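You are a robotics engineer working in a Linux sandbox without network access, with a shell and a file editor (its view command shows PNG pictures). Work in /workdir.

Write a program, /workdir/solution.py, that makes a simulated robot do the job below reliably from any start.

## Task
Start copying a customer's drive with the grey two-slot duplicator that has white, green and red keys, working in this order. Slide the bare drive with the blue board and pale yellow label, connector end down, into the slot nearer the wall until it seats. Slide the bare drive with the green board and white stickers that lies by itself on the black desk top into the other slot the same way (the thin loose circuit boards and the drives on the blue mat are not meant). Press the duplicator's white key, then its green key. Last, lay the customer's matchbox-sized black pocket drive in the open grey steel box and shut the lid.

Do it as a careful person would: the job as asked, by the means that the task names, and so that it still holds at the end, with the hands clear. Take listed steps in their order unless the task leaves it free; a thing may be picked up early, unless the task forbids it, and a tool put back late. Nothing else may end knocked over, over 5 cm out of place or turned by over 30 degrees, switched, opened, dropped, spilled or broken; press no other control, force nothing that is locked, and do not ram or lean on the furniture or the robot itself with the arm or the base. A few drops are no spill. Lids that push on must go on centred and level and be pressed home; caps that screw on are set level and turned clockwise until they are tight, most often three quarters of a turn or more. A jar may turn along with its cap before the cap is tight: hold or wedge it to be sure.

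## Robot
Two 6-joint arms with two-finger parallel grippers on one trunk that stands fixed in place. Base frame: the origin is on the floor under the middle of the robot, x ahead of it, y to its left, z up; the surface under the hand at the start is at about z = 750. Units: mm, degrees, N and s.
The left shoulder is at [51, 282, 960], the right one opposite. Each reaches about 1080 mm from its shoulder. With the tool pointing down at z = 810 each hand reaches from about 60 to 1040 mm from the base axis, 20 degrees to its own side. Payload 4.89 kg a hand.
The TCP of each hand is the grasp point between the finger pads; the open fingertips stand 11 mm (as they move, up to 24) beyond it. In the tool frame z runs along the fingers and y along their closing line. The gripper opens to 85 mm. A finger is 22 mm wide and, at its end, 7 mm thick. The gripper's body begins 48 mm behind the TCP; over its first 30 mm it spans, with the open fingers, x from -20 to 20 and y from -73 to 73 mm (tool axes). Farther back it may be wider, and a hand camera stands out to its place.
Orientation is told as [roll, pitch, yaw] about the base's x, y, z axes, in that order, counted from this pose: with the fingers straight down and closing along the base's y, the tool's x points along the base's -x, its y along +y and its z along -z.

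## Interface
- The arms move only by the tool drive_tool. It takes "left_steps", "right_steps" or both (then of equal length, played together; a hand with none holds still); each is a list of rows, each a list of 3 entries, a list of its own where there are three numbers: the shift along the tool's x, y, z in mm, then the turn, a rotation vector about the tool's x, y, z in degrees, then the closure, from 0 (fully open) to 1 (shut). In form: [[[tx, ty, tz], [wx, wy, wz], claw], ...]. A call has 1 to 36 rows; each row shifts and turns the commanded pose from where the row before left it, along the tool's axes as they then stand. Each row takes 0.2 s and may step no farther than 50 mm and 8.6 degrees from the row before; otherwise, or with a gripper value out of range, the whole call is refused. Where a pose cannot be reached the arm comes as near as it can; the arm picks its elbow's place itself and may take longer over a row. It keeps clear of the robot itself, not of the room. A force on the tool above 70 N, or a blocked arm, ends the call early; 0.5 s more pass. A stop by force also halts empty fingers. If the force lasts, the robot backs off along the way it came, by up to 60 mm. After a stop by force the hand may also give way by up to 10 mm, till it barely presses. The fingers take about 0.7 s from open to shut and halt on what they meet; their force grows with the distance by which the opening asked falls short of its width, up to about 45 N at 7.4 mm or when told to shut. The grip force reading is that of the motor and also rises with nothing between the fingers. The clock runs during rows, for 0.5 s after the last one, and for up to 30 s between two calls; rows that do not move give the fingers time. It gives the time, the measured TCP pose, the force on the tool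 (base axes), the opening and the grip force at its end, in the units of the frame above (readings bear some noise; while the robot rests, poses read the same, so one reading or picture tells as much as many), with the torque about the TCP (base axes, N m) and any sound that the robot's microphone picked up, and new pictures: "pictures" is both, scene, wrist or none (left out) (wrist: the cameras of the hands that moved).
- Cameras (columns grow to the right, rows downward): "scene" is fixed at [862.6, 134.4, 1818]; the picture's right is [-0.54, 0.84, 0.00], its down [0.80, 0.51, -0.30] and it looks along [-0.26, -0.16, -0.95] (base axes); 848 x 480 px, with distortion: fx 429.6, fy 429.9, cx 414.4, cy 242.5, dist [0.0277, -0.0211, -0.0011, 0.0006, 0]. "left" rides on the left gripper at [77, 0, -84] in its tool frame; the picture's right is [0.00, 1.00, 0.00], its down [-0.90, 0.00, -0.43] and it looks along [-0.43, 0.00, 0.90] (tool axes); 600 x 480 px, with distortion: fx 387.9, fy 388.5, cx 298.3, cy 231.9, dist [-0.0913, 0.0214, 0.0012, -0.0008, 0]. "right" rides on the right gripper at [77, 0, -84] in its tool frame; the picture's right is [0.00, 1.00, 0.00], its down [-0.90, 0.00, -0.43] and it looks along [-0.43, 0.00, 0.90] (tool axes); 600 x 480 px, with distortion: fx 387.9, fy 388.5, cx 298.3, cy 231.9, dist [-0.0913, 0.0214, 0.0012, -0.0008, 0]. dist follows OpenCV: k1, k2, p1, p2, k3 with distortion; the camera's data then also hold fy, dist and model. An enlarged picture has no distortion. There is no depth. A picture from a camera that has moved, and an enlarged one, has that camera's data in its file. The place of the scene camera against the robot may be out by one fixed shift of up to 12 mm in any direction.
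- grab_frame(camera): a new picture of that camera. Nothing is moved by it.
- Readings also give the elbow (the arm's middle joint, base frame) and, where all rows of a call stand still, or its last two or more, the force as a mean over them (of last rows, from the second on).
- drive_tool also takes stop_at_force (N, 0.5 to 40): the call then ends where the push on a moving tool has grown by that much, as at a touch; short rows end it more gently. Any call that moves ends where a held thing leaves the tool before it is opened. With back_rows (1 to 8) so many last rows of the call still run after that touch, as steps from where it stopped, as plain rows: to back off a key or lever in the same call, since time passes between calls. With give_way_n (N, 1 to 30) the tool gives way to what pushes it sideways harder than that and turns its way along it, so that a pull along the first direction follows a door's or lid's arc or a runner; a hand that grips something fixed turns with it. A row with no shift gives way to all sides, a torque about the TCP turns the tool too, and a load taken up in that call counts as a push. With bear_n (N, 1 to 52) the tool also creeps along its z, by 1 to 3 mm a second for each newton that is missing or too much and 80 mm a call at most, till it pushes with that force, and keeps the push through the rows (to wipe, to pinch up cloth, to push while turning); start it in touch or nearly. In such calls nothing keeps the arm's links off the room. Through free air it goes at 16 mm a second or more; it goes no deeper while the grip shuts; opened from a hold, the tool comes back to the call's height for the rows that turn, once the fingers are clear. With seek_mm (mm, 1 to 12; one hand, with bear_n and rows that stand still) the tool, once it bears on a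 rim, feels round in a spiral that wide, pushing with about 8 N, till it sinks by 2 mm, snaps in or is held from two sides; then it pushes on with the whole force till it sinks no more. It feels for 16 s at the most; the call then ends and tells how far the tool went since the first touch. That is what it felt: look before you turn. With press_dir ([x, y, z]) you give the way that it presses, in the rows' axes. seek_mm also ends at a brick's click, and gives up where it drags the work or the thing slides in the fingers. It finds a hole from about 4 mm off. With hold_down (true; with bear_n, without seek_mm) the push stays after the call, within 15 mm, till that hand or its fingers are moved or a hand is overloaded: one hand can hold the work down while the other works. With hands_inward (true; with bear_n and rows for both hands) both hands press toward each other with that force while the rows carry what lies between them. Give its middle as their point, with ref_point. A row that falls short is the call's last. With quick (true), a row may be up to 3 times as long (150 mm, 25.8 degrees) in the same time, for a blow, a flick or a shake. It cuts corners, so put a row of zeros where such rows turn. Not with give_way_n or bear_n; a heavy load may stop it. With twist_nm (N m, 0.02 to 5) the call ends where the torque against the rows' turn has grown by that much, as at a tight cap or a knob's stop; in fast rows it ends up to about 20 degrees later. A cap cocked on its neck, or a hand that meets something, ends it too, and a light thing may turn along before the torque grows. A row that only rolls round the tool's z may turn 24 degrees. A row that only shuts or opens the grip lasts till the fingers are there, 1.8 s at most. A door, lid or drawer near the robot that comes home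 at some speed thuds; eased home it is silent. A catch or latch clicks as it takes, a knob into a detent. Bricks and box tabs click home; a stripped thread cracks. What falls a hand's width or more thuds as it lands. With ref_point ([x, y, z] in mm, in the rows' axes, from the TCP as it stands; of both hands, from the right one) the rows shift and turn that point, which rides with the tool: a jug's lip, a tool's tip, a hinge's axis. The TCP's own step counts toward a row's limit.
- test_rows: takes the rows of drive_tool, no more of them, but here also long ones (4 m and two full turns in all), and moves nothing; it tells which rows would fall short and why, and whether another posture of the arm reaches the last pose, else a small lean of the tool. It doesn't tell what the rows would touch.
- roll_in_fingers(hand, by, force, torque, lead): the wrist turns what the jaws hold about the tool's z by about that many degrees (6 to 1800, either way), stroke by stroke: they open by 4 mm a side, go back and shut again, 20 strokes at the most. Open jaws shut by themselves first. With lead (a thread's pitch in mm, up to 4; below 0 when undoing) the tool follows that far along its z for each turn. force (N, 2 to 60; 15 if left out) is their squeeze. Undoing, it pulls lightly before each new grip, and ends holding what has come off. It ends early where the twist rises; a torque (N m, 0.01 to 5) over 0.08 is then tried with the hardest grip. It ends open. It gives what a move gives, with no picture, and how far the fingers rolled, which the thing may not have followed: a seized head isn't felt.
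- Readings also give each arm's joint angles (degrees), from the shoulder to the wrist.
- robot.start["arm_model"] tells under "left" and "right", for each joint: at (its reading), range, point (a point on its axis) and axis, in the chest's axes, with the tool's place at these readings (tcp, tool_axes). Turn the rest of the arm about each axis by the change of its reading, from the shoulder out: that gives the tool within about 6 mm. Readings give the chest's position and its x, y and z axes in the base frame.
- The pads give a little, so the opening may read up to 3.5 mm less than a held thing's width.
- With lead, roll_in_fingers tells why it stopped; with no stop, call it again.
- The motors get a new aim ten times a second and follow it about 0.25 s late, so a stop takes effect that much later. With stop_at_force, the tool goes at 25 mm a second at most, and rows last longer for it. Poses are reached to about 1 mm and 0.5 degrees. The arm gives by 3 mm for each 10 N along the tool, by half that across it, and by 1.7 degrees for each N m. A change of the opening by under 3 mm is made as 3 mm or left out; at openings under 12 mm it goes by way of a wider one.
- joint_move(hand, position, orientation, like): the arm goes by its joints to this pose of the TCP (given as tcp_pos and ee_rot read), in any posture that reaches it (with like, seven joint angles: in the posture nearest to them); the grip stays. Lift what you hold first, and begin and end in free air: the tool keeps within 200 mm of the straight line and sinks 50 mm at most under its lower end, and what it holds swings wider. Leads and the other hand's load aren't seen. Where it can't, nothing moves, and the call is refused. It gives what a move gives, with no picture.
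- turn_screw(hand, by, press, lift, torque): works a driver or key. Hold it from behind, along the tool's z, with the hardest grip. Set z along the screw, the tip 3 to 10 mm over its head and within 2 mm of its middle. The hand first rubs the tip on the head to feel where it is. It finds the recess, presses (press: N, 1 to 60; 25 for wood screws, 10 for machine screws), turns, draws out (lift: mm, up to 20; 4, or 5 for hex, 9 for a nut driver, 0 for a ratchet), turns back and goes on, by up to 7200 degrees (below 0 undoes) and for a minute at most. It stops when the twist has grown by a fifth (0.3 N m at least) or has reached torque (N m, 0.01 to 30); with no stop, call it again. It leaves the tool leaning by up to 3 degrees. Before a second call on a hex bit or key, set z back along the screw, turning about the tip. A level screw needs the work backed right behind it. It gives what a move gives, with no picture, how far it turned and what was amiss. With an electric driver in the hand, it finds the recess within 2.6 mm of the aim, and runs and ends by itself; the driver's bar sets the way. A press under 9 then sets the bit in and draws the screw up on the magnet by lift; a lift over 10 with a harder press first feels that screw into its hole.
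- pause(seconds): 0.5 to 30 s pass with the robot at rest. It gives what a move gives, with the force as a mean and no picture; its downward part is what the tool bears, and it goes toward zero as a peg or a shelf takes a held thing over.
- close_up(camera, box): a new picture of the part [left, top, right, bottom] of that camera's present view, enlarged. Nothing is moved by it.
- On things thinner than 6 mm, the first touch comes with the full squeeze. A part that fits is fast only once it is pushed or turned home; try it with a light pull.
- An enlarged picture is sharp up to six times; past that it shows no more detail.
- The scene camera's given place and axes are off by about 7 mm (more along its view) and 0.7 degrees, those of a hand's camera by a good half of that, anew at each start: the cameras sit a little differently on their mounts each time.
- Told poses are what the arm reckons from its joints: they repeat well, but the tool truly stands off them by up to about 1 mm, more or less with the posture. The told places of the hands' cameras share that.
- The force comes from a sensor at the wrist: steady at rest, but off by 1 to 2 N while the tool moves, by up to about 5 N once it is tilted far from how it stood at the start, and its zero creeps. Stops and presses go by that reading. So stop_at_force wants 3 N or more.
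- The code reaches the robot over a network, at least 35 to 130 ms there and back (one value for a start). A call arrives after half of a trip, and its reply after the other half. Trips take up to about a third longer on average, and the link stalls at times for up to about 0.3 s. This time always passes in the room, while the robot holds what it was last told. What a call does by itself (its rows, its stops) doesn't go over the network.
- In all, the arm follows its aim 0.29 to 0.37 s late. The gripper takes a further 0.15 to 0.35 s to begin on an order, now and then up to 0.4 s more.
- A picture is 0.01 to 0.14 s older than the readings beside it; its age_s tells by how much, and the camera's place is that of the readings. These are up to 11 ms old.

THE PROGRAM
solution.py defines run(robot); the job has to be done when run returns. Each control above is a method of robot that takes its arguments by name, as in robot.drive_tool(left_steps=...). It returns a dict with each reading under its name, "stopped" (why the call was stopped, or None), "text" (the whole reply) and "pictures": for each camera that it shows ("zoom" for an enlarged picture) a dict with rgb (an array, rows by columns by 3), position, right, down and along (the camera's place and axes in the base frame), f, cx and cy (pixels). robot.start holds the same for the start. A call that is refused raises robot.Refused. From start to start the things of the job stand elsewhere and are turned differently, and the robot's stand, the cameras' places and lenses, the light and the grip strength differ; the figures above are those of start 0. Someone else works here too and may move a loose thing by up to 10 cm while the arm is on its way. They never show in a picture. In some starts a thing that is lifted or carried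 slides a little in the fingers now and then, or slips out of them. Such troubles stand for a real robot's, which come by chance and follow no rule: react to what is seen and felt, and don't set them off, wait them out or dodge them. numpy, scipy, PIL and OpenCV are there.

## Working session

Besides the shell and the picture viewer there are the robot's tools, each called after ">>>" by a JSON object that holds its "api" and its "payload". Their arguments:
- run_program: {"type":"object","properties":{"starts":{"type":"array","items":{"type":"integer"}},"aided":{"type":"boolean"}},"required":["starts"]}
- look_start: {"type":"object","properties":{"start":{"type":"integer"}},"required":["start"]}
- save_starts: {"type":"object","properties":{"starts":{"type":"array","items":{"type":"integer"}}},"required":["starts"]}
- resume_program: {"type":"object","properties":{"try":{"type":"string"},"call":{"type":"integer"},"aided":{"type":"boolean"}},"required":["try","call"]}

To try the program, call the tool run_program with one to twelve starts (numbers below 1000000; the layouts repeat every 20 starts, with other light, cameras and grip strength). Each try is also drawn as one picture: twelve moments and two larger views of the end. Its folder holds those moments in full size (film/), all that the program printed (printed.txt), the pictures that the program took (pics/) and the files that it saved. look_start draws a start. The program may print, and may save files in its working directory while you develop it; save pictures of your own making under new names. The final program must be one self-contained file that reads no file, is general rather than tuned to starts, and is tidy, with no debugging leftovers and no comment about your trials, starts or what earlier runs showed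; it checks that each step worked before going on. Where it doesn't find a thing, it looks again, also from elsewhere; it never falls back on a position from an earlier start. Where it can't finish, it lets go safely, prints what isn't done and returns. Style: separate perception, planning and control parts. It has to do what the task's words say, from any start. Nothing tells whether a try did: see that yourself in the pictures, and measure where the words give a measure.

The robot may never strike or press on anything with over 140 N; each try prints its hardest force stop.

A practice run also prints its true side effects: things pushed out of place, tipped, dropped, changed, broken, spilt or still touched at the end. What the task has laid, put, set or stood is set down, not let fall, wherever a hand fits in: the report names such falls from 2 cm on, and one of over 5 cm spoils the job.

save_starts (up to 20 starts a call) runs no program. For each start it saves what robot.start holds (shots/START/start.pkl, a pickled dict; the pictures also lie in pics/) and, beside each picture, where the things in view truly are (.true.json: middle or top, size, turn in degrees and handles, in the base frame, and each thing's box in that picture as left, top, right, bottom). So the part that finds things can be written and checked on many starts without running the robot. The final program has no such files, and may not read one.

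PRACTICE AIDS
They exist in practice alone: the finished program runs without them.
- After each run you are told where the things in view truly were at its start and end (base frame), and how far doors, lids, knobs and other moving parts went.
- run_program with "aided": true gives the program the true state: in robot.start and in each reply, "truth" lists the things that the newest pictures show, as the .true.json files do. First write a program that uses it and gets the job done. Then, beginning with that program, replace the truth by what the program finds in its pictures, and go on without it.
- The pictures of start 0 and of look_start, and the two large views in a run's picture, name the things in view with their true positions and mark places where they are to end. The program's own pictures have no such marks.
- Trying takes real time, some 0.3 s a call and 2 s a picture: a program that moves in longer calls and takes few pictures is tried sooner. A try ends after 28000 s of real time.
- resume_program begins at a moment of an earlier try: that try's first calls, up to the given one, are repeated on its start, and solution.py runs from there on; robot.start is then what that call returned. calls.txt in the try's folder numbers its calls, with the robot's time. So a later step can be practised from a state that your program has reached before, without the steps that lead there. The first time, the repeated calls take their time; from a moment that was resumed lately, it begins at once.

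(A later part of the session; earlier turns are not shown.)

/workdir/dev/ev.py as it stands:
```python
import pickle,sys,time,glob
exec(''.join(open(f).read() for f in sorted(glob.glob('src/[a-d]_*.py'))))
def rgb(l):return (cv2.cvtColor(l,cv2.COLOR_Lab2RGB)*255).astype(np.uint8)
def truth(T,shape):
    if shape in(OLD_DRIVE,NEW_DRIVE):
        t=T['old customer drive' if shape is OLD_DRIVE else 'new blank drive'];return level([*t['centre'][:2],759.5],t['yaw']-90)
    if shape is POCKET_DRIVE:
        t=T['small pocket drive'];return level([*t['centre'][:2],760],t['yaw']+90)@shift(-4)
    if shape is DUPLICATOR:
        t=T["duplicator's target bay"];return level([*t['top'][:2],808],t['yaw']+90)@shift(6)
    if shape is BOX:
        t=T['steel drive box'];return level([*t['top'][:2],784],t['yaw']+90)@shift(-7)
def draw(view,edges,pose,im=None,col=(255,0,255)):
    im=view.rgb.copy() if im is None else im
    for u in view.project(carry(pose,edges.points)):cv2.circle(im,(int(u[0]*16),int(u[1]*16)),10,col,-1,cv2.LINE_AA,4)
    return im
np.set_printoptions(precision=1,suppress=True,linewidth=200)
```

```bash
cd /workdir && cat src/c_shape.py; ls runs/037_start311 runs/037_start311/pics | head -60; cat dev/show.py dev/pd.py
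```

```text
def to_lab(rgb):
    return cv2.cvtColor(np.float32([[rgb]]) / 255, cv2.COLOR_RGB2Lab)[0, 0]


def steepness(lab, blur):
    """By what share the brightness changes from cell to cell."""
    return np.hypot(*np.gradient(cv2.GaussianBlur(np.log(lab[..., 0] + 8), (0, 0), blur)))


def oblong(x0, x1, y0, y1, z0=0.0, z1=None):
    """Corners, counterclockwise; the side at x0 lies at height z0, that at x1 at z1."""
    z1 = z0 if z1 is None else z1
    return [(x0, y0, z0), (x1, y0, z1), (x1, y1, z1), (x0, y1, z0)]


def disc(x, y, radius):
    return [(x + radius * np.cos(a), y + radius * np.sin(a), 0.0) for a in np.arange(12) * np.pi / 6]


def outline(*corners):
    return [(x, y, 0.0) for x, y in corners]


def block(x, y, z):
    """The corners of a block with these ranges."""
    return np.array(list(itertools.product(x, y, z)), float)


def edge_samples(corners, closed=True, spacing=2.5):
    """Points along the sides of a polygon, clear of its corners, and the sides' directions."""
    corners = np.array(corners, float)
    points, directions = [], []
    for start, end in list(zip(corners, np.roll(corners, -1, 0)))[:len(corners) - (not closed)]:
        count = max(1, int(np.linalg.norm(end - start) / spacing) - 1)
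        points += [start + (end - start) * (i + 1) / (count + 1) for i in range(count)]
        directions += [unit(end - start)] * count
    return np.array(points), np.array(directions)


# Points on edges, the edges' directions, and the change of colour from an edge's left to its right.
# A change of zero stands for any change.
Edges = namedtuple("Edges", "points directions contrasts")


def plain_edges(corners, closed=False, spacing=4.0):
    points, directions = edge_samples(corners, closed, spacing)
    return Edges(points, directions, np.zeros_like(points))


def moved_edges(pose, edges):
    return Edges(carry(pose, edges.points), edges.directions @ pose[:3, :3].T, edges.contrasts)


def joined_edges(*parts):
    return Edges(*map(np.concatenate, zip(*parts)))


class Shape:
    """The top face of a thing, painted as coloured patches round its middle.

    Patches have sharp edges, smudges (such as lettering) have none. For the search, grain is the size
    of a cell, and shading that is broader than detail is left out. A thing that can be turned over has
    a second shape as its back.
    """
    FINE, CANVAS = 0.25, (90, 84)
    DESK_COLOUR = (75, 75, 77)
    LEAST_SHOWN = 0.25

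    def __init__(self, name, height, half, grain, detail, least_likeness, patches, smudges=(), more_edges=(),
                 back=None):
        self.name, self.height, self.half = name, height, np.array(half)
        self.grain, self.detail, self.least_likeness = grain, detail, least_likeness
        self.back, self.over = back, shift(z=-height) @ turn(x=180)
        x, y, _ = np.concatenate([corners for _, corners in patches]).T
        self.corners = block((x.min(), x.max()), (y.min(), y.max()), (-height, 0))
        self.length, self.width = np.ptp(x), np.ptp(y)
        painted = self.paint(patches)
        self.edges = joined_edges(*[self.patch_edges(painted, corners) for _, corners in patches], *more_edges)
        painted = cv2.blur(self.paint([*patches, *smudges]), (int(grain / self.FINE),) * 2)
        self.spots = lattice(half, grain)
        self.colours = self.sample(painted, self.spots)
        self.template = self.pattern(self.colours)

    def paint(self, patches):
        canvas = np.full(lattice(self.CANVAS, self.FINE).shape, to_lab(self.DESK_COLOUR), np.float32)
        for colour, corners in patches:
            cv2.fillPoly(canvas, [self.cells(np.array(corners))], to_lab(colour).tolist())
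        return canvas

    def cells(self, points):
        return np.int32((points[..., :2] + self.CANVAS) / self.FINE)

    def sample(self, painted, points):
        cells = self.cells(points)
        return painted[cells[..., 1], cells[..., 0]]

    def patch_edges(self, painted, corners):
        points, directions = edge_samples(corners)
        rightward = 0.6 * np.cross(directions, [0, 0, 1])
        right, left = (self.sample(painted, points + side * rightward) for side in (1, -1))
        change = np.linalg.norm(right - left, axis=1)
        contrasts = unit(right - left) * (change > 10)[:, None]
        return Edges(points[change > 4], directions[change > 4], contrasts[change > 4])

    def pattern(self, lab):
        """A flattened picture, reduced to what tells this shape from others under any light."""
        smooth = cv2.GaussianBlur(lab, (0, 0), 0.8)
        relief = smooth[..., 0] - cv2.GaussianBlur(smooth[..., 0], (0, 0), self.detail / self.grain)
        knee = 0.6 * self.detail
        return np.dstack([knee * np.tanh(relief / knee), smooth[..., 1], smooth[..., 2]])

    def face_toward(self, view, pose):
        """The face that the camera sees of the thing at this pose, and that face's pose in the thing's frame."""
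        from_behind = (view.pose - pose)[:3, 3] @ pose[:3, 2] < 0
        return (self.back, self.over) if self.back and from_behind else (self, np.eye(4))


class PlainShape(Shape):
    """A glossy face without markings. It may look darker or lighter than its ground, so only its contour counts."""
    LEAST_SHOWN = 0.8

    def pattern(self, lab):
        return np.tanh(steepness(lab, 0.8) / 0.06)[..., None]


BLACK, DARK, WHITE, GOLD = (18, 18, 20), (62, 62, 64), (235, 236, 235), (200, 165, 85)
CONNECTOR = [(DARK, oblong(44.0, 49.8, -27.0, 19.1)),
             (GOLD, oblong(45.6, 49.8, -8.1, 16.1)), (GOLD, oblong(45.6, 49.8, -24.6, -12.0))]
CONNECTOR_PINS = [((150, 185, 185), oblong(39.6, 43.1, -8.1, 16.1)),
                  ((150, 185, 185), oblong(39.6, 43.1, -24.6, -12.0))]

# A drive's frame: on its board's face, X toward the connector. Both drives have the same kind of cover.
COVER = Shape("drive cover", 9.5, (54, 40), 2.0, 25, 0.7, [
    (WHITE, oblong(-34.8, 49.8, -34.6, 34.6)), ((50, 115, 180), oblong(-49.5, -34.8, -34.6, 34.6))],
    [((130, 165, 205), oblong(-44.5, -38.5, -30, 12)), ((95, 95, 95), oblong(-29.5, -14.5, -30, -2)),
     ((175, 175, 175), oblong(-29.5, -14.5, -2, 12.5)), ((185, 185, 185), oblong(-10.5, -6, -30, 19)),
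     ((140, 140, 140), oblong(26.3, 38.8, -24, 24))])
OLD_DRIVE = Shape("blue drive", 9.5, (54, 40), 2.0, 25, 0.7, [
    ((185, 185, 190), oblong(-49.8, 49.8, -35, 35)),
    ((45, 130, 180), oblong(-16.2, 44.9, -33, 33)),
    *CONNECTOR,
    (DARK, oblong(12.1, 29.9, -6.9, 8.9)), (DARK, oblong(15.9, 26, 13.7, 30.5)),
    (DARK, oblong(-8.1, 1.9, 11.4, 21.1)),
    ((220, 205, 145), outline((-35, 25.6), (-26.4, -28), (-9.6, -25.4), (-18.1, 28.2)))], CONNECTOR_PINS, back=COVER)
NEW_DRIVE = Shape("green drive", 9.5, (54, 40), 2.0, 25, 0.7, [
    ((60, 61, 62), oblong(-49.8, 49.8, -35, 35)),
    ((65, 155, 95), outline((45.9, -33), (45.9, 33), (-47.4, 33), (-47.4, 1.9), (-31.6, -2), (-17.6, -11.7),
                            (-16.4, -22.2), (-8.4, -27.2), (-6.4, -33))),
    *CONNECTOR,
    (WHITE, oblong(2.2, 21.4, 13.4, 26.6)), (WHITE, oblong(-21, -7.8, -2, 32.2)),
    (WHITE, oblong(-48.9, -34.8, -26.6, -6.5)), (WHITE, oblong(24.4, 29, -22.4, -17.9)),
    ((200, 180, 172), disc(7.7, 0, 11.4)), (WHITE, disc(-25.9, -19, 3.5))], CONNECTOR_PINS, back=COVER)

# The pocket drive's frame: on the middle of its body, X toward the plug.
POCKET_BACK = PlainShape("pocket drive's back", 10.0, (30, 17), 1.0, None, 0.6, [
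    ((55, 55, 57), oblong(-21.4, 21.4, -15, 15)), ((200, 195, 192), oblong(21.4, 28.4, -2.6, 6, -4))])
POCKET_DRIVE = Shape("pocket drive", 10.0, (21, 14), 1.0, 4, 0.55, [
    ((90, 90, 92), oblong(-21.4, 21.4, -15, 15)), ((22, 25, 25), oblong(-19, 19, -12.9, 12.9)),
    ((72, 82, 88), oblong(-9, 8, -9.4, 9.4)), ((160, 155, 148), oblong(21.4, 27.6, -6, 2.6, -2))],
    [((42, 47, 53), oblong(-8, 7, -8.4, 8.4)), ((110, 88, 68), oblong(-17.8, -14.3, -10, 10.3)),
     ((135, 142, 152), oblong(-2.4, 2, -5.8, 1.4)), ((115, 122, 132), oblong(-2.4, 2, 3.7, 6)),
     ((42, 62, 48), oblong(-12.2, -9.8, -12.5, 12.5)), ((42, 62, 48), oblong(11, 12.8, -12.5, 7))], back=POCKET_BACK)

# The duplicator's frame: on the middle of its top, X from the keys toward the wall.
FAR_SLOT, NEAR_SLOT, SLOT_DEPTH = 28.0, -6.0, 36.0
KEY_X, KEY_TOP, WHITE_KEY, GREEN_KEY, RED_KEY = -35.0, 3.0, 44.0, 0.0, -44.0
LETTERING = (150, 152, 152)
DUPLICATOR = Shape("duplicator", 58.0, (56, 80), 2.0, 25, 0.7, [
    ((60, 63, 67), oblong(-52, 52, -75, 75)),
    *[(BLACK, oblong(x - 6.2, x + 6.2, -36.6, 36.6)) for x in (FAR_SLOT, NEAR_SLOT)],
    *[(colour, oblong(KEY_X - 7, KEY_X + 7, y - 11, y + 11, 0.5, 2.5))
      for colour, y in ((WHITE, WHITE_KEY), ((55, 170, 90), GREEN_KEY), ((230, 65, 50), RED_KEY))]],
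    [*[(LETTERING, oblong(-21.5, -16.5, y - 12, y + 12)) for y in (WHITE_KEY, GREEN_KEY, RED_KEY)],
     *[(LETTERING, oblong(x - 2.5, x + 2.5, 39.5, 70.5)) for x in (FAR_SLOT, NEAR_SLOT)],
     ((110, 112, 114), oblong(9.5, 13.5, -45, 45)), ((115, 125, 135), oblong(40.5, 46.5, -20, 20))])

# The box's frame: in the middle of its rim, X toward the hinge. The lid's frame: on the hinge, X toward the tab.
BOX_FLOOR, HINGE_X, TAB_REACH, LID_OPEN = -27.5, 70.0, 150.0, 110.0
LID_EDGES = plain_edges(outline((1, 49), (139, 49), (139, 14.5), (TAB_REACH, 14.5),
                                (TAB_REACH, -14.5), (139, -14.5), (139, -49), (1, -49)))


def lid_pose(angle):
    """The lid's frame in the box's."""
    return shift(HINGE_X, 0, 4.5) @ turn(z=180) @ turn(y=-angle)


BOX = Shape("steel box", 30.5, (76, 56), 1.5, 4, 0.45, [
    ((140, 145, 152), oblong(-70, 70, -50, 50)), ((60, 64, 70), oblong(-67.8, 67.8, -47.8, 47.8)),
    ((140, 145, 152), oblong(-68, -59, -20, 20, -2))], more_edges=[moved_edges(lid_pose(LID_OPEN), LID_EDGES)])
SHUT_BOX = Shape("shut box", 37.0, (86, 56), 2.0, 8, 0.7, [
    ((125, 135, 145), oblong(-69, 69, -49, 49)), ((130, 140, 150), oblong(-80, -69, -14.5, 14.5)),
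    ((200, 200, 200), disc(-50, 0, 10.2))],
    [((120, 120, 120), disc(-50, 0, 5)), ((165, 170, 178), oblong(-27.5, -23, -35, 36)),
     ((185, 190, 195), oblong(4, 11, -35, 36))])


def edge_responses(view, edges, pose, reach):
    """Edge strength across each edge in view, pixel by pixel up to reach on either side."""
    points = carry(pose, edges.points)
    pixels = view.project(points)
    along = unit(view.project(carry(pose, edges.points + edges.directions)) - pixels)
    across = np.c_[-along[:, 1], along[:, 0]]
    shown = view.shows(pixels[:, None])[:, 0]
    places = pixels[:, None] + np.arange(-reach - 1, reach + 2)[None, :, None] * across[:, None]
    spread = max(1.0, 0.7 * view.scale(pose[:3, 3]))
    profile = np.mean([view.colours(places + side * spread * along[:, None]) for side in (-1, 0, 1)], axis=0)
    change = profile[:, 2:] - profile[:, :-2]
    strength = np.where(edges.contrasts.any(axis=1)[:, None], np.einsum("ijk,ik->ij", change, edges.contrasts),
                        np.linalg.norm(change * [1, 0.5, 0.5], axis=2))
    return shown, pixels, across, strength


def edge_offsets(view, edges, pose, reach):
    """For each edge point the most likely edge within reach: its offset in pixels and a weight from 0 to 1."""
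    shown, pixels, across, strength = edge_responses(view, edges, pose, reach + 1)
    before, middle, after = strength[:, :-2], strength[:, 1:-1], strength[:, 2:]
    offsets = np.arange(-reach, reach + 1)
    peaks = np.where((middle >= before) & (middle >= after), np.maximum(middle, 0), 0)
    best = np.argmax(np.sqrt(peaks) * np.exp(-0.5 * (offsets / reach) ** 2), axis=1)
    before, middle, after, peak = (values[np.arange(len(best)), best] for values in (before, middle, after, peaks))
    fraction = np.clip(0.5 * (after - before) / np.maximum(2 * middle - before - after, 1e-3), -0.5, 0.5)
    return shown, pixels, across, offsets[best] + fraction, shown * np.clip((peak - 1.5) / 3, 0, 1)


# A fitted pose, the share of the edges in view that were found there, and the share that was in view.
Fit = namedtuple("Fit", "pose support shown")
ON_DESK, FROM_AFAR, ANYHOW = (20, 20, 2, 0.3, 0.3, 10), (20, 20, 10, 0.5, 0.5, 10), (20, 20, 20, 10, 10, 10)


def fit(view, edges, guess, freedom, reach):
    """Draw a model onto the picture's edges. Freedom tells how far each part of a step may stray."""
    pose, scale = guess, view.scale(guess[:3, 3])
    tolerance = max(0.8, 0.5 * scale)
    for shrink in (1, 1, 0.7, 0.5, 0.35, 0.25):
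        span = int(np.ceil(max(2 * tolerance, reach * shrink * scale)))
        shown, pixels, across, offsets, weights = edge_offsets(view, edges, pose, span)
        slopes = np.stack([np.sum((view.project(carry(pose @ nudge(0.1 * axis), edges.points)) - pixels) * across, 1)
                           for axis in np.eye(6)], 1) / 0.1
        stiffness = np.diag((3 * tolerance / np.asarray(freedom, float)) ** 2)
        strayed, step = step_between(guess, pose), np.zeros(6)
        for softness in (span / 2, span / 3, span / 4, span / 4):
            robust = weights / (1 + ((offsets - slopes @ step) / softness) ** 2) ** 2
            step = np.linalg.solve(slopes.T * robust @ slopes + stiffness,
                                   slopes.T * robust @ offsets - stiffness @ strayed)
        pose = pose @ nudge(step)
    found = weights * (np.abs(offsets - slopes @ step) < tolerance)
    return Fit(pose, found.sum() / max(shown.sum(), 1), shown.mean())


def likeness(view, shape, pose):
    """How well the picture's pattern at this pose agrees with the shape's, from -1 to 1."""
    pixels = view.project(carry(pose, shape.spots))
    shown = view.shows(pixels)
    if shown.mean() < 0.15:
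        return 0.0
    seen, meant = shape.pattern(view.colours(pixels))[shown], shape.template[shown]
    return float(unit((seen - seen.mean(0)).ravel()) @ unit((meant - meant.mean(0)).ravel()))


def likeliest_near(view, shape, guess):
    """The pose, however tilted, in the guess's neighbourhood at which the picture looks most like the shape."""
    sight = unit((guess - view.pose)[:3, 3])

    def varied(change):
        return shift(*15 * change[0] * sight) @ guess @ nudge(change[1:] @ [[3, 0, 0, 0, 0, 0], [0, 3, 0, 0, 0, 0],
                                                                            [0, 0, 0, 12, 0, 0], [0, 0, 0, 0, 12, 0],
                                                                            [0, 0, 0, 0, 0, 4]])

    options = {"initial_simplex": np.eye(7, 6) - 0.15, "maxfev": 250}
    return varied(minimize(lambda change: -likeness(view, shape, varied(change)), np.zeros(6),
                           method="Nelder-Mead", options=options).x)


def matches(view, shape, plane, radius, coarseness=1):
    """Scores and poses in a plane, within radius of its origin, where the picture looks like the shape."""
    def shrunk(image, times):
        return cv2.resize(image, None, fx=1 / times, fy=1 / times, interpolation=cv2.INTER_AREA)

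    grain = shape.grain * coarseness
    half = grain * np.ceil((radius + np.linalg.norm(shape.half)) / grain)
    flat = shrunk(shape.pattern(shrunk(view.flatten(plane, (half, half), shape.grain / 2), 2)), coarseness)
    template, size = shrunk(shape.template, coarseness), len(flat)
    for yaw in np.linspace(0, 360, int(2.2 * np.linalg.norm(shape.half) / grain), endpoint=False):
        turned = cv2.warpAffine(flat, cv2.getRotationMatrix2D(((size - 1) / 2,) * 2, yaw, 1), (size, size))
        scores = np.nan_to_num(cv2.matchTemplate(turned, template, cv2.TM_CCOEFF_NORMED), posinf=0)
        peaks = (scores == cv2.dilate(scores, np.ones((9, 9)))) & (scores > 0.15 * coarseness) & (scores < 0.99)
        axes = plane @ turn(z=yaw)
        for row, column in np.argwhere(peaks):
            place = (np.array([column, row]) - (np.array(scores.shape[::-1]) - 1) / 2) * grain
            if np.hypot(*place) < radius:
                yield scores[row, column], axes @ shift(*place)


def best_distinct(view, hits, count):
    """The best scoring poses in view that differ from each other."""
    poses = []
    for _, pose in sorted(hits, key=lambda hit: -hit[0]):
        known = any(is_near(pose, other, 12, 25) for other in poses)
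        if not known and view.shows(view.project(pose[None, None, :3, 3])).all():
            poses.append(pose)
        if len(poses) == count:
            break
    return poses
runs/037_start311:
calls.txt
film
film.png
fits.pkl
log.txt
pics
printed.txt
solution.py
surveys.pkl

runs/037_start311/pics:
000_left.json
000_left.png
000_right.json
000_right.png
000_scene.json
000_scene.png
005_zoom.json
005_zoom.png
006_zoom.json
006_zoom.png
008_zoom.json
008_zoom.png
013_left.json
013_left.png
017_left.json
017_left.png
020_left.json
020_left.png
024_left.json
024_left.png
027_left.json
027_left.png
031_left.json
031_left.png
036_left.json
036_left.png
041_left.json
041_left.png
048_left.json
048_left.png
050_left.json
050_left.png
073_left.json
073_left.png
078_left.json
078_left.png
084_left.json
084_left.png
087_left.json
087_left.png
098_left.json
098_left.png
100_left.json
100_left.png
116_left.json
116_left.png
122_left.json
122_left.png
# show.py run n1 n2 ... : pictures of these calls with the fitted edges
exec(open('dev/ev.py').read())
import json,os
from PIL import Image
def load(run,n):
    fs=[f for f in sorted(glob.glob(f'{run}/pics/*.png'),key=lambda f:int(os.path.basename(f).split('_')[0])) if not os.path.basename(f).startswith('000')][n-1:]
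    p=json.load(open(fs[0][:-4]+'.json'));p['rgb']=np.array(Image.open(fs[0]).convert('RGB'));return p
def view_of(run,n,pose=None,clear=None):
    v=View(load(run,n))
    if pose is not None:v.pose=pose
    if clear is not None:v.clear=np.unpackbits(clear).reshape(v.clear.shape)
    return v
SH={s.name:s for s in(OLD_DRIVE,NEW_DRIVE,POCKET_DRIVE,DUPLICATOR,BOX,COVER,POCKET_BACK,SHUT_BOX)}
if __name__=='__main__':
    run=glob.glob('runs/'+sys.argv[1]+'*')[0];F=pickle.load(open(run+'/fits.pkl','rb'));ims=[]
    for n in map(int,sys.argv[2:]):
        im=load(run,n)['rgb'].copy()
        for m,name,g,p,c,vp in F:
            if m==n:
                v=view_of(run,n,vp,c);im=draw(v,SH[name].edges,p,im)
                im[(v.clear-cv2.erode(v.clear,np.ones((3,3))))>0]=255,255,0
        cv2.putText(im,str(n),(5,20),0,.7,(255,255,0),2);ims.append(cv2.resize(im,(600,480)) if im.shape[1]!=600 else im)
    c=min(3,len(ims));ims+=[ims[0]*0]*(-len(ims)%c)
    cv2.imwrite('pics/a.png',np.vstack([np.hstack(ims[i:i+c]) for i in range(0,len(ims),c)])[...,::-1])
exec(open('dev/show.py').read().split("if __name__")[0])
def dataset():
    out=[]
    for run in sorted(glob.glob('runs/029_*')):
        if not os.path.exists(run+'/data.pkl'): continue
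        for d in pickle.load(open(run+'/data.pkl','rb')):
            d['run']=run; out.append(d)
    return out
def tpose(t):
    return level([*t["centre"][:2], t["centre"][2]+5], t["yaw"]+90)@shift(-4)
def crop(v,P,half=40,size=150):
    u=v.project(np.array(P,float));h=half*v.scale(np.array(P,float));s=size/2
    M=np.array([[s/h,0,s-s/h*u[0]],[0,s/h,s-s/h*u[1]]]);return cv2.warpAffine(v.rgb,M,(size,size),flags=cv2.INTER_CUBIC)
def mont(ims,c,name='pics/a.png'):
    ims=ims+[ims[0]*0]*(-len(ims)%c)
    cv2.imwrite(name,np.vstack([np.hstack(ims[i:i+c]) for i in range(0,len(ims),c)])[...,::-1])
def tpose(t):
    if t['tilt']>150: return level([*t["centre"][:2], t["centre"][2]+5], t["yaw"]-90)@shift(-4)
    return level([*t["centre"][:2], t["centre"][2]+5], t["yaw"]+90)@shift(-4)
def visible(v,d):
    "rough: not hidden by fingers, lid, or picture border"
    P=tpose(d['T']);c=np.unpackbits(d['clear']).reshape(v.clear.shape).copy();keep=v.clear;v.clear=c
    if 'box' in d and d['box'] is not None:
        v.hide(carry(d['box']@lid_pose(110),block((0,150),(-50,50),(0,2))))
        v.hide(carry(d['box'],BOX.corners))
    s=v.shows(v.project(carry(P,lattice((22,15),2)))).mean();v.clear=keep;return s
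def extra():
    "surveys and fits of the pocket drive from other runs"
    out=[]
    for run in sorted(glob.glob('runs/02[78]_*')):
        if not os.path.exists(run+'/surveys.pkl'): continue
        for p,place,clear,pose,T in pickle.load(open(run+'/surveys.pkl','rb')):
            t=T.get('small pocket drive');b=T.get('steel drive box_top')
            if t and np.hypot(*(place-t['centre'][:2]))<120:
                out.append(dict(run=run,p=p,kind='other',clear=clear,pose=pose,T=t,place=place,box=level([*b['top'][:2],780.5],b['yaw']+90)@shift(-7) if b else None))
    return out
```

```bash
cd /workdir && ls dev && python dev/show.py 037_start311 10 19 && grep -nE "PRINT|DROP|STOP|mid|grip<_grip" runs/037_start303/log.txt | cut -c1-230 | head -50
```

```text
B.pkl
D.pkl
R26.npy
R29.npy
R30.npy
base.py
cal.py
col.py
collect.py
crop.py
disp.py
ev.py
exp2.py
exp3.py
exp4.py
exp5.py
flip.py
kin.py
lib.py
mean.pkl
monkey.py
monkey2.py
mont.py
pd.py
res1.py
show.py
sub.py
t1.py
t10.py
t11.py
t12.py
t13.py
t14.py
t15.py
t16.py
t17.py
t18.py
t19.py
t2.py
t20.py
t21.py
t22.py
t23.py
t24.py
t25.py
t26.py
t27.py
t28.py
t29.py
t3.py
t30.py
t31.py
t32.py
t33.py
t34.py
t35.py
t36.py
t37.py
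t38.py
t4.py
t5.py
t6.py
t7.py
t8.py
t9.py
tab2.py
x20.npy
38:PRINT Setback while trying to seat the blue drive in the far slot: the blue drive is not to be seen where it was
82:#92 t147 l feel<touch_down<drag n23 [888.5  -7.4 786. ] [  0.  -19.8  -0.1] F [-0.9  0.2  2.2] gap 8.1 0.1 STOP in row 20 (left hand): the force on the tool changed
86:PRINT Setback while trying to seat the blue drive in the far slot: the left hand has no way to its goal
108:#113 t183 l feel<touch_down<grip n19 [857.8  27.6 766.4] [   0.    35.  -179.3] F [-0.4  0.9  0.9] gap 81.1 0.1 STOP in row 13 (left hand): the force on the tool changed
109:#114 t184 l move<grip<_grip n1 [854.9  27.7 772.3] [   0.    35.  -178.8] F [-0.9  0.  -0.3] gap 81.1 0.0 
110:#115 t185 l move<grip<_grip n1 [855.8  26.9 770.1] [   0.    35.  -179.4] F [-0.2  0.7  0.4] gap 81.1 0.2 
111:#116 t187 l grip<_grip<take n5 [855.8  27.1 770.4] [   0.    35.  -179.4] F [-0.5  0.8  0.8] gap 69.7 36.9 
115:    p21 blue drive OK like 0.71 sup 0.87 shown 0.92 mid [843.6  49.8 808.1] X [-47.2  -0.1 -32.5] Z [-32.5  -0.3  47.2] true ([844.0, 50.0, 808.0], -90.0, 35)
117:#122 t201 l move<fetch_drive<load_drive n16 [890.9  50.6 883. ] [  0.1 -52.8  -0.1] F [-0.9  1.1  0.9] gap 60.3 0.0 STOP in row 10 (left hand): the held thing left the tool;
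121:PRINT Setback while trying to seat the blue drive in the far slot: the blue drive slipped out of the fingers
125:    p22 blue drive NO like 0.40 sup 0.14 shown 0.68 mid [1013.7   51.2  850.6] X [ -0.4   0.  -57.3] Z [-57.3  -0.4   0.4] true ([969.0, 141.0, 785.0], -156.0, 90)
126:    p22 blue drive NO like 0.44 sup 0.11 shown 0.55 mid [1048.3   51.2  829.8] X [  1.7   0.2 -57.3] Z [-57.3  -0.1  -1.7] true ([969.0, 141.0, 785.0], -156.0, 90)
130:    p24 blue drive OK like 0.71 sup 0.58 shown 1.00 mid [969.9 141.3 785.1] X [-41.2 -39.8  -0. ] Z [-39.8  41.2   0. ] true ([969.0, 141.0, 785.0], -156.0, 90)
131:    p24 blue drive OK like 0.71 sup 0.58 shown 1.00 mid [970.1 141.4 785.1] X [-41.1 -39.9  -0.9] Z [-39.9  41.1   0.3] true ([969.0, 141.0, 785.0], -156.0, 90)
132:    p24 blue drive OK like 0.71 sup 0.58 shown 1.00 mid [969.9 141.3 785.1] X [-41.2 -39.8  -0. ] Z [-39.8  41.2   0. ] true ([969.0, 141.0, 785.0], -156.0, 90)
139:    p27 blue drive OK like 0.71 sup 0.56 shown 1.00 mid [969.7 141.5 785.1] X [-41.3 -39.7  -0. ] Z [-39.7  41.3   0. ] true ([969.0, 141.0, 785.0], -156.0, 90)
140:    p27 blue drive OK like 0.71 sup 0.58 shown 1.00 mid [970.8 141.9 784.7] X [-41.1 -39.9  -1.3] Z [-39.9  41.1   0.2] true ([969.0, 141.0, 785.0], -156.0, 90)
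143:PRINT Setback while trying to seat the blue drive in the far slot: the left hand has no way to its goal
146:    p28 blue drive NO like 0.21 sup 0.08 shown 0.30 mid [1014.    49.7  833.8] X [ -0.    0.1 -57.3] Z [-57.3  -0.2   0. ] true ([969.0, 141.0, 785.0], -156.0, 90)
147:    p28 blue drive NO like 0.39 sup 0.14 shown 0.13 mid [1048.3   51.9  830. ] X [ -0.5   0.1 -57.3] Z [-57.3  -0.2   0.5] true ([969.0, 141.0, 785.0], -156.0, 90)
152:    p31 blue drive OK like 0.80 sup 0.63 shown 0.57 mid [968.  141.2 785. ] X [-41.2 -39.8  -0. ] Z [-39.8  41.2  -0. ] true ([969.0, 141.0, 785.0], -156.0, 90)
153:    p31 blue drive OK like 0.79 sup 0.65 shown 0.57 mid [970.2 142.  784.2] X [-40.8 -40.2  -1.8] Z [-40.2  40.9  -1.3] true ([969.0, 141.0, 785.0], -156.0, 90)
154:    p31 blue drive OK like 0.80 sup 0.63 shown 0.57 mid [968.  141.2 785. ] X [-41.2 -39.8  -0. ] Z [-39.8  41.2  -0. ] true ([969.0, 141.0, 785.0], -156.0, 90)
155:    p31 blue drive OK like 0.79 sup 0.65 shown 0.57 mid [967.3 141.3 786.6] X [-40.9 -40.   -1.7] Z [-40.   41.   -1.5] true ([969.0, 141.0, 785.0], -156.0, 90)
162:    p34 blue drive OK like 0.71 sup 0.57 shown 1.00 mid [969.2 141.4 785.2] X [-41.3 -39.8  -0. ] Z [-39.8  41.3   0.1] true ([969.0, 141.0, 785.0], -156.0, 90)
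163:    p34 blue drive OK like 0.70 sup 0.56 shown 1.00 mid [968.8 141.5 786.2] X [-41.1 -39.9  -1.5] Z [-39.9  41.1   0.2] true ([969.0, 141.0, 785.0], -156.0, 90)
164:    p34 blue drive OK like 0.71 sup 0.57 shown 1.00 mid [969.2 141.4 785.2] X [-41.2 -39.8  -0. ] Z [-39.8  41.2   0.1] true ([969.0, 141.0, 785.0], -156.0, 90)
167:PRINT Setback while trying to seat the blue drive in the far slot: the left hand has no way to its goal
170:    p35 blue drive NO like 0.20 sup 0.08 shown 0.30 mid [1013.6   49.5  831.5] X [  0.1   0.  -57.3] Z [-57.3  -0.2  -0.1] true ([969.0, 141.0, 785.0], -156.0, 90)
171:    p35 blue drive NO like 0.36 sup 0.11 shown 0.14 mid [1048.    51.9  830.1] X [ -0.    0.1 -57.3] Z [-57.3  -0.2   0. ] true ([969.0, 141.0, 785.0], -156.0, 90)
176:    p38 blue drive OK like 0.80 sup 0.63 shown 0.59 mid [967.9 141.  785. ] X [-41.3 -39.7  -0. ] Z [-39.7  41.3  -0. ] true ([969.0, 141.0, 785.0], -156.0, 90)
177:    p38 blue drive OK like 0.79 sup 0.66 shown 0.59 mid [970.1 141.7 784.3] X [-41.  -40.   -2.1] Z [-40.   41.   -0.9] true ([969.0, 141.0, 785.0], -156.0, 90)
178:    p38 blue drive OK like 0.80 sup 0.69 shown 0.59 mid [968.1 141.1 785. ] X [-41.4 -39.6  -0. ] Z [-39.6  41.4  -0. ] true ([969.0, 141.0, 785.0], -156.0, 90)
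179:    p38 blue drive OK like 0.79 sup 0.65 shown 0.59 mid [969.4 141.6 784.8] X [-41. -40.  -2.] Z [-40.  41.  -1.] true ([969.0, 141.0, 785.0], -156.0, 90)
180:    p38 blue drive OK like 0.80 sup 0.63 shown 0.59 mid [968. 141. 785.] X [-41.3 -39.7  -0. ] Z [-39.7  41.3  -0. ] true ([969.0, 141.0, 785.0], -156.0, 90)
181:    p38 blue drive OK like 0.81 sup 0.72 shown 0.58 mid [968.5 141.3 785. ] X [-41.7 -39.3  -0. ] Z [-39.3  41.7  -0. ] true ([969.0, 141.0, 785.0], -156.0, 90)
182:    p38 blue drive OK like 0.79 sup 0.65 shown 0.59 mid [970.1 141.7 784.3] X [-41. -40.  -2.] Z [-40.   41.   -0.9] true ([969.0, 141.0, 785.0], -156.0, 90)
189:    p41 blue drive OK like 0.72 sup 0.58 shown 1.00 mid [969.4 141.4 785.2] X [-41.3 -39.7  -0. ] Z [-39.7  41.3   0. ] true ([969.0, 141.0, 785.0], -156.0, 90)
190:    p41 blue drive OK like 0.71 sup 0.58 shown 1.00 mid [968.3 141.2 786.4] X [-41.2 -39.8  -0.9] Z [-39.8  41.2   0.2] true ([969.0, 141.0, 785.0], -156.0, 90)
191:    p41 blue drive OK like 0.72 sup 0.58 shown 1.00 mid [969.4 141.4 785.2] X [-41.3 -39.8  -0. ] Z [-39.8  41.3   0. ] true ([969.0, 141.0, 785.0], -156.0, 90)
192:    p41 blue drive OK like 0.72 sup 0.58 shown 1.00 mid [969.5 141.4 785.2] X [-41.3 -39.8  -0. ] Z [-39.8  41.3   0. ] true ([969.0, 141.0, 785.0], -156.0, 90)
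193:    p41 blue drive OK like 0.71 sup 0.57 shown 1.00 mid [976.4 143.2 780.4] X [-40.7 -40.3  -1.2] Z [-40.3  40.7   0.5] true ([969.0, 141.0, 785.0], -156.0, 90)
196:PRINT Setback while trying to seat the blue drive in the far slot: the left hand has no way to its goal
199:    p42 blue drive NO like 0.21 sup 0.08 shown 0.31 mid [1014.1   49.6  833.8] X [ -0.7   0.  -57.3] Z [-57.3  -0.2   0.7] true ([969.0, 141.0, 785.0], -156.0, 90)
200:    p42 blue drive NO like 0.35 sup 0.15 shown 0.15 mid [1048.    51.7  829.6] X [ -0.    0.1 -57.3] Z [-57.3  -0.3   0. ] true ([969.0, 141.0, 785.0], -156.0, 90)
205:    p45 blue drive OK like 0.81 sup 0.65 shown 0.57 mid [968.8 140.9 785. ] X [-41.7 -39.3  -0. ] Z [-39.3  41.7  -0.1] true ([969.0, 141.0, 785.0], -156.0, 90)
206:    p45 blue drive OK like 0.79 sup 0.66 shown 0.57 mid [967.6 141.5 786.4] X [-40.8 -40.2  -2.3] Z [-40.2  40.8  -1.6] true ([969.0, 141.0, 785.0], -156.0, 90)
207:    p45 blue drive OK like 0.81 sup 0.66 shown 0.57 mid [968.9 140.9 785. ] X [-41.7 -39.3  -0. ] Z [-39.3  41.7  -0.1] true ([969.0, 141.0, 785.0], -156.0, 90)
208:    p45 blue drive OK like 0.79 sup 0.68 shown 0.57 mid [973.8 142.9 781.4] X [-40.6 -40.3  -2.5] Z [-40.3  40.7  -1.1] true ([969.0, 141.0, 785.0], -156.0, 90)
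215:    p48 blue drive OK like 0.70 sup 0.60 shown 1.00 mid [968.2 140.9 786.6] X [-41.3 -39.7  -0.5] Z [-39.7  41.3   0.2] true ([969.0, 141.0, 785.0], -156.0, 90)
```

View /workdir/pics/a.png

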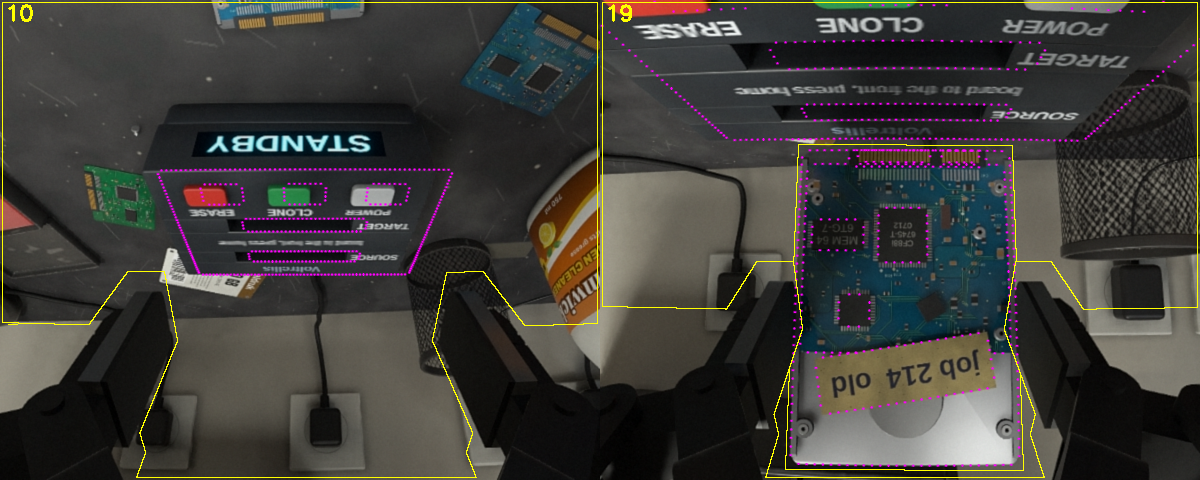

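```bash
cd /workdir && python dev/show.py 037_start303 22 24 31 && sed -n 28,145p runs/037_start303/log.txt | cut -c1-150 | grep -v "^    p" | awk '/ test /{n++; if(n>3) next} !/ test /{if(n>3) print "   ..." n " tests"; n=0} {print}'; cat dev/kin.py
```

```text
#34 t92 l open_to<take<fetch_drive n3 [ 747.6   41.7 1000.4] [-0.4 -3.3  0. ] F [0.2 0.1 0.3] gap 81.1 0.0 
#35 test row 4, 5, 6, 7, 8 (row 4: joint 6 at its end (1 is at the shoulder); short by 13.0
#36 test row 8, 9, 10, 11, 12, 13, 14, 15, 16 (row 8: joint 6 at its end (1 is at the shoul
#37 test row 4, 5, 6, 7, 8 (row 4: joint 6 at its end (1 is at the shoulder); short by 9.0 
   ...5 tests
#41 t98 l move<set_out<take n24 [823.8  49.7 875.7] [  -0.3   35.  -179.9] F [-1.4  0.3  0.1] gap 81.1 0.0 
#43 t100 l move<take<fetch_drive n2 [835.8  50.3 802.1] [  0.1  35.1 179.8] F [-1.1  1.4  0.9] gap 81.1 0.0 
PRINT Setback while trying to seat the blue drive in the far slot: the blue drive is not to be seen where it was
#46 t103 l move<set_out<rise n5 [ 836.    50.4 1000. ] [  0.1  35.1 179.9] F [-1.3  0.7 -0.5] gap 81.1 0.0 
#47 test row 1, 2, 3, 4 (row 1: joint 6 at its end (1 is at the shoulder); short by 27.0 mm
#49 t109 l move<set_out<inspect_duplicator n26 [936.1  49.2 905.2] [  0.1 -27.9   0.3] F [-0.2  0.6  0.6] gap 81.1 0.0 
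#52 t112 l move<set_out<rise n3 [936.   49.3 999.8] [  0.1 -28.    0.3] F [-0.1  0.3  0.3] gap 81.1 0.2 
#54 t114 l move<set_out<survey n6 [ 749.1   50.5 1000.4] [-0.2 -3.8 -0.1] F [-0.6 -0.3  0.7] gap 81.1 0.0 
     is_hidden -> False
#56 t119 l open_to<take<fetch_drive n3 [ 749.2   50.5 1000.4] [-0.2 -3.8 -0.1] F [-0.7 -0.2  0.6] gap 81.1 0.0 
#57 test row 10, 11, 12 (row 10: joint 3 at its end (1 is at the shoulder); short by 5.0 mm
#58 test row 4, 5, 6, 7, 8, 9, 10, 11, 12 (row 4: joint 6 at its end (1 is at the shoulder)
#59 test row 10, 11, 12 (row 10: joint 3 at its end (1 is at the shoulder); short by 5.0 mm
   ...16 tests
#73 t123 l open_to<take<rearrange n3 [ 749.2   50.5 1000.4] [-0.2 -3.8 -0.1] F [-0.7 -0.3  0.6] gap 81.1 0.1 
#75 t124 l move<set_out<survey n3 [770.9  -7.1 999.2] [ 0.3 -6.1  0.3] F [0.1 0.  0.5] gap 81.1 0.1 
     is_hidden -> False
#77 t130 l open_to<drag_free<rearrange n3 [770.8  -7.  999.7] [ 0.3 -6.1  0.3] F [-0.3 -0.4  0.4] gap 8.1 0.0 
#78 test row 1, 2, 3, 5 (row 1: joint 3 at its end (1 is at the shoulder); short by 32.0 mm
#79 test row 3, 4, 5, 6, 7, 8, 10 (row 3: joint 6 at its end (1 is at the shoulder); short 
#80 test row 1, 2, 3, 5 (row 1: joint 3 at its end (1 is at the shoulder); short by 33.0 mm
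   ...10 tests
#89 t133 l move<set_out<drag_free n6 [886.4  -7.9 846. ] [  0.  -19.9   0. ] F [-0.5  0.5  0.1] gap 8.1 0.0 
#90 t134 l feel<touch_down<drag n3 [887.   -6.8 834.9] [  0.  -19.8   0. ] F [-0.7  0.5 -0.1] gap 8.1 0.1 
#91 t142 l feel<touch_down<drag n36 [888.   -7.  800.8] [  0.  -19.8   0. ] F [-0.8  0.5  1.3] gap 8.1 0.1 
#92 t147 l feel<touch_down<drag n23 [888.5  -7.4 786. ] [  0.  -19.8  -0.1] F [-0.9  0.2  2.2] gap 8.1 0.1 STOP in row 20 (left hand): the force on th
#93 t149 l drag<drag_free<rearrange n6 [889.2  -7.  785.9] [ -0.1 -19.9   0. ] F [-1.9 -0.3  4.5] gap 8.1 0.0 
#94 t152 l drag<drag_free<rearrange n14 [869.3  26.8 785.7] [ -0.4 -20.4   0. ] F [ 1.9 -3.1  9.1] gap 8.1 0.2 
#95 t154 l move<drag<drag_free n3 [868.6  27.9 810.1] [  0.1 -20.   -0.1] F [-0.6  0.1 -0.3] gap 8.1 0.1 
PRINT Setback while trying to seat the blue drive in the far slot: the left hand has no way to its goal
#97 t156 l move<set_out<rise n5 [ 867.8   28.6 1000.5] [  0.  -20.   -0.1] F [-0.6 -0.1  0.3] gap 8.1 0.2 
#99 t158 l move<set_out<inspect_duplicator n5 [935.9  49.3 905.5] [ -0.1 -28.    0.4] F [-1.1  0.7  0.8] gap 8.1 0.1 
#102 t160 l move<set_out<rise n3 [935.4  50.  999.9] [ -0.1 -27.9   0.4] F [0.4 0.1 0.7] gap 8.1 0.0 
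#104 t162 l move<set_out<survey n6 [770.2  -7.1 999.1] [ 0.  -6.3  0.1] F [-0.3 -0.5  0.7] gap 8.1 0.0 
     is_hidden -> False
#106 t169 l open_to<take<fetch_drive n3 [770.4  -7.1 999.1] [ 0.  -6.3  0. ] F [-0.2 -0.5  0.4] gap 81.1 0.2 
#108 t174 l move<set_out<take n25 [839.3  27.9 875.3] [   0.    35.  -179.4] F [-0.2  0.2  0.8] gap 81.1 0.1 
#110 t177 l move<take<fetch_drive n2 [851.7  27.  801.5] [   0.    35.  -179.3] F [-1.2  0.4  1.1] gap 81.1 0.1 
     blue drive Grip(tilt=35, roll=180, from_back=False)
#112 t180 l feel<touch_down<grip n6 [857.9  27.6 774.9] [   0.    35.  -179.3] F [-1.   0.3  0.2] gap 81.1 0.1 
#113 t183 l feel<touch_down<grip n19 [857.8  27.6 766.4] [   0.    35.  -179.3] F [-0.4  0.9  0.9] gap 81.1 0.1 STOP in row 13 (left hand): the force 
#114 t184 l move<grip<_grip n1 [854.9  27.7 772.3] [   0.    35.  -178.8] F [-0.9  0.  -0.3] gap 81.1 0.0 
#115 t185 l move<grip<_grip n1 [855.8  26.9 770.1] [   0.    35.  -179.4] F [-0.2  0.7  0.4] gap 81.1 0.2 
#116 t187 l grip<_grip<take n5 [855.8  27.1 770.4] [   0.    35.  -179.4] F [-0.5  0.8  0.8] gap 69.7 36.9 
#117 t188 l move<take<fetch_drive n3 [855.4  27.  781.9] [   0.    34.9 -179.4] F [-0.2  0.6 -1.8] gap 69.7 36.1 
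#119 t196 l move<set_out<swing_drive n36 [843.8  49.4 825.9] [ 0.4  0.7 -4.8] F [ 0.1 -1.  -1.3] gap 69.7 36.3 
#120 t198 l move<set_out<swing_drive n1 [843.   50.1 826.9] [ 0.1 -0.3  0.1] F [-0.5  0.  -0.5] gap 69.7 36.2 
     slid [-0.5 -0.2 -0.1 -0.1 -0.6 -0.1]
#122 t201 l move<fetch_drive<load_drive n16 [890.9  50.6 883. ] [  0.1 -52.8  -0.1] F [-0.9  1.1  0.9] gap 60.3 0.0 STOP in row 10 (left hand): the he
#123 t203 l give_up_load<move<fetch_drive n4 [890.8  50.4 883. ] [  0.1 -52.8  -0.1] F [-1.2  0.8  0.1] gap 60.3 0.1 
#124 t205 l open_to<let_go<give_up_load n3 [890.8  50.4 882.9] [  0.1 -52.8  -0.1] F [-1.2  0.8  0.1] gap 84.5 0.0 
#125 t206 l move<let_go<give_up_load n5 [854.4  50.8 910.2] [  0.1 -52.8  -0.1] F [-1.1  0.9  0.3] gap 84.5 0.2 
PRINT Setback while trying to seat the blue drive in the far slot: the blue drive slipped out of the fingers
#127 t208 l move<set_out<rise n3 [854.6  50.7 999.6] [  0.2 -52.7  -0.1] F [-1.2  0.9 -0.2] gap 84.5 0.2 
#129 t210 l move<set_out<inspect_duplicator n7 [935.3  49.4 906. ] [  0.1 -28.2   0.4] F [-0.7  0.6  0.2] gap 84.5 0.0 
#132 t213 l move<set_out<rise n3 [ 935.7   49.3 1000.3] [  0.  -28.1   0.4] F [-1.4  0.4  0.1] gap 84.5 0.1 
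#134 t215 l move<set_out<survey n6 [775.3  50.  999.7] [ 0.1 -6.6 -0.1] F [ 0.5 -0.1 -0.1] gap 84.5 0.0 
#137 t247 l move<set_out<survey n3 [ 700.8   50.  1000.3] [ -0.3 -18.2   0. ] F [0.  0.7 0.5] gap 84.5 0.0 
     is_hidden -> False
#139 t277 l open_to<take<fetch_drive n3 [ 700.9   49.9 1000.3] [ -0.3 -18.2   0. ] F [0.1 0.6 0.8] gap 81.1 0.2 
#140 t278 l open_to<take<rearrange n3 [ 700.9   49.9 1000.3] [ -0.3 -18.2   0. ] F [0.1 0.7 0.8] gap 81.1 0.2 
#142 t280 l move<set_out<survey n5 [817.4 144.9 999.7] [  0.1 -11.8  -0.1] F [ 0.  -0.1  0.4] gap 81.1 0.0 
#145 t313 l move<set_out<survey n4 [775.1  48.6 999.9] [ 0.1 -6.8  0. ] F [ 0.3 -0.7  0.6] gap 81.1 0.0 
#148 t345 l move<set_out<survey n3 [ 701.8   49.7 1000. ] [ -0.2 -17.9   0. ] F [-0.3  0.2  0.5] gap 81.1 0.0 
     is_hidden -> False
#150 t378 l open_to<drag_free<rearrange n3 [ 701.9   49.6 1000.1] [ -0.1 -17.8   0. ] F [-0.1  0.1  0.4] gap 8.3 0.1 
PRINT Setback while trying to seat the blue drive in the far slot: the left hand has no way to its goal
#152 t380 l move<set_out<inspect_duplicator n9 [935.3  49.3 905.8] [  0.  -28.1   0. ] F [-1.  -0.1  0.5] gap 8.3 0.1 
import numpy as np, pickle
from scipy.spatial.transform import Rotation as Rot
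class Arm:
    def __init__(s, start, hand):
        m=start['arm_model'][hand]
        keep=[i for i,r in enumerate(m['range']) if r[1]>r[0]]
        s.keep=keep
        C=np.array(start['chest axes']).T; o=np.array(start['chest position'])
        s.q0=np.array(m['at'])[keep]; s.lim=np.array(m['range'])[keep]
        s.pt=np.array(m['point'])[keep]@C.T+o
        s.ax=np.array(m['axis'])[keep]@C.T; s.ax/=np.linalg.norm(s.ax,axis=1)[:,None]
        s.p0=C@np.array(m['tcp'])+o
        s.R0=Rot.from_matrix(C@np.array(m['tool_axes']).T).as_matrix()
    def fk(s,q):
        R=np.eye(3);t=np.zeros(3);P=[];A=[]
        for i in range(6):
            P.append(R@s.pt[i]+t);A.append(R@s.ax[i])
            r=Rot.from_rotvec(s.ax[i]*np.radians(q[i]-s.q0[i])).as_matrix()
            t=R@(s.pt[i]-r@s.pt[i])+t;R=R@r
        return R@s.p0+t,R@s.R0,np.array(P),np.array(A)
    def ik(s,p,R,q,it=60,lim=True):
        q=np.array(q,float)
        for _ in range(it):
            pp,RR,P,A=s.fk(q)
            e=np.r_[p-pp,200*Rot.from_matrix(R@RR.T).as_rotvec()]
            if np.linalg.norm(e)<0.05:break
            J=np.vstack([np.cross(A,pp-P).T,200*A.T])
            d=np.degrees(np.linalg.solve(J.T@J+25*np.eye(6),J.T@e))
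            d*=min(1,20/np.abs(d).max())
            q+=d
            if lim:q=np.clip(q,s.lim[:,0],s.lim[:,1])
            else: q[2]=max(q[2],2)
        return q,np.linalg.norm(e)
def frame(z,x):
    z=np.array(z,float);z/=np.linalg.norm(z);x=np.array(x,float);x-=z*(x@z);x/=np.linalg.norm(x)
    return np.c_[x,np.cross(z,x),z]
```

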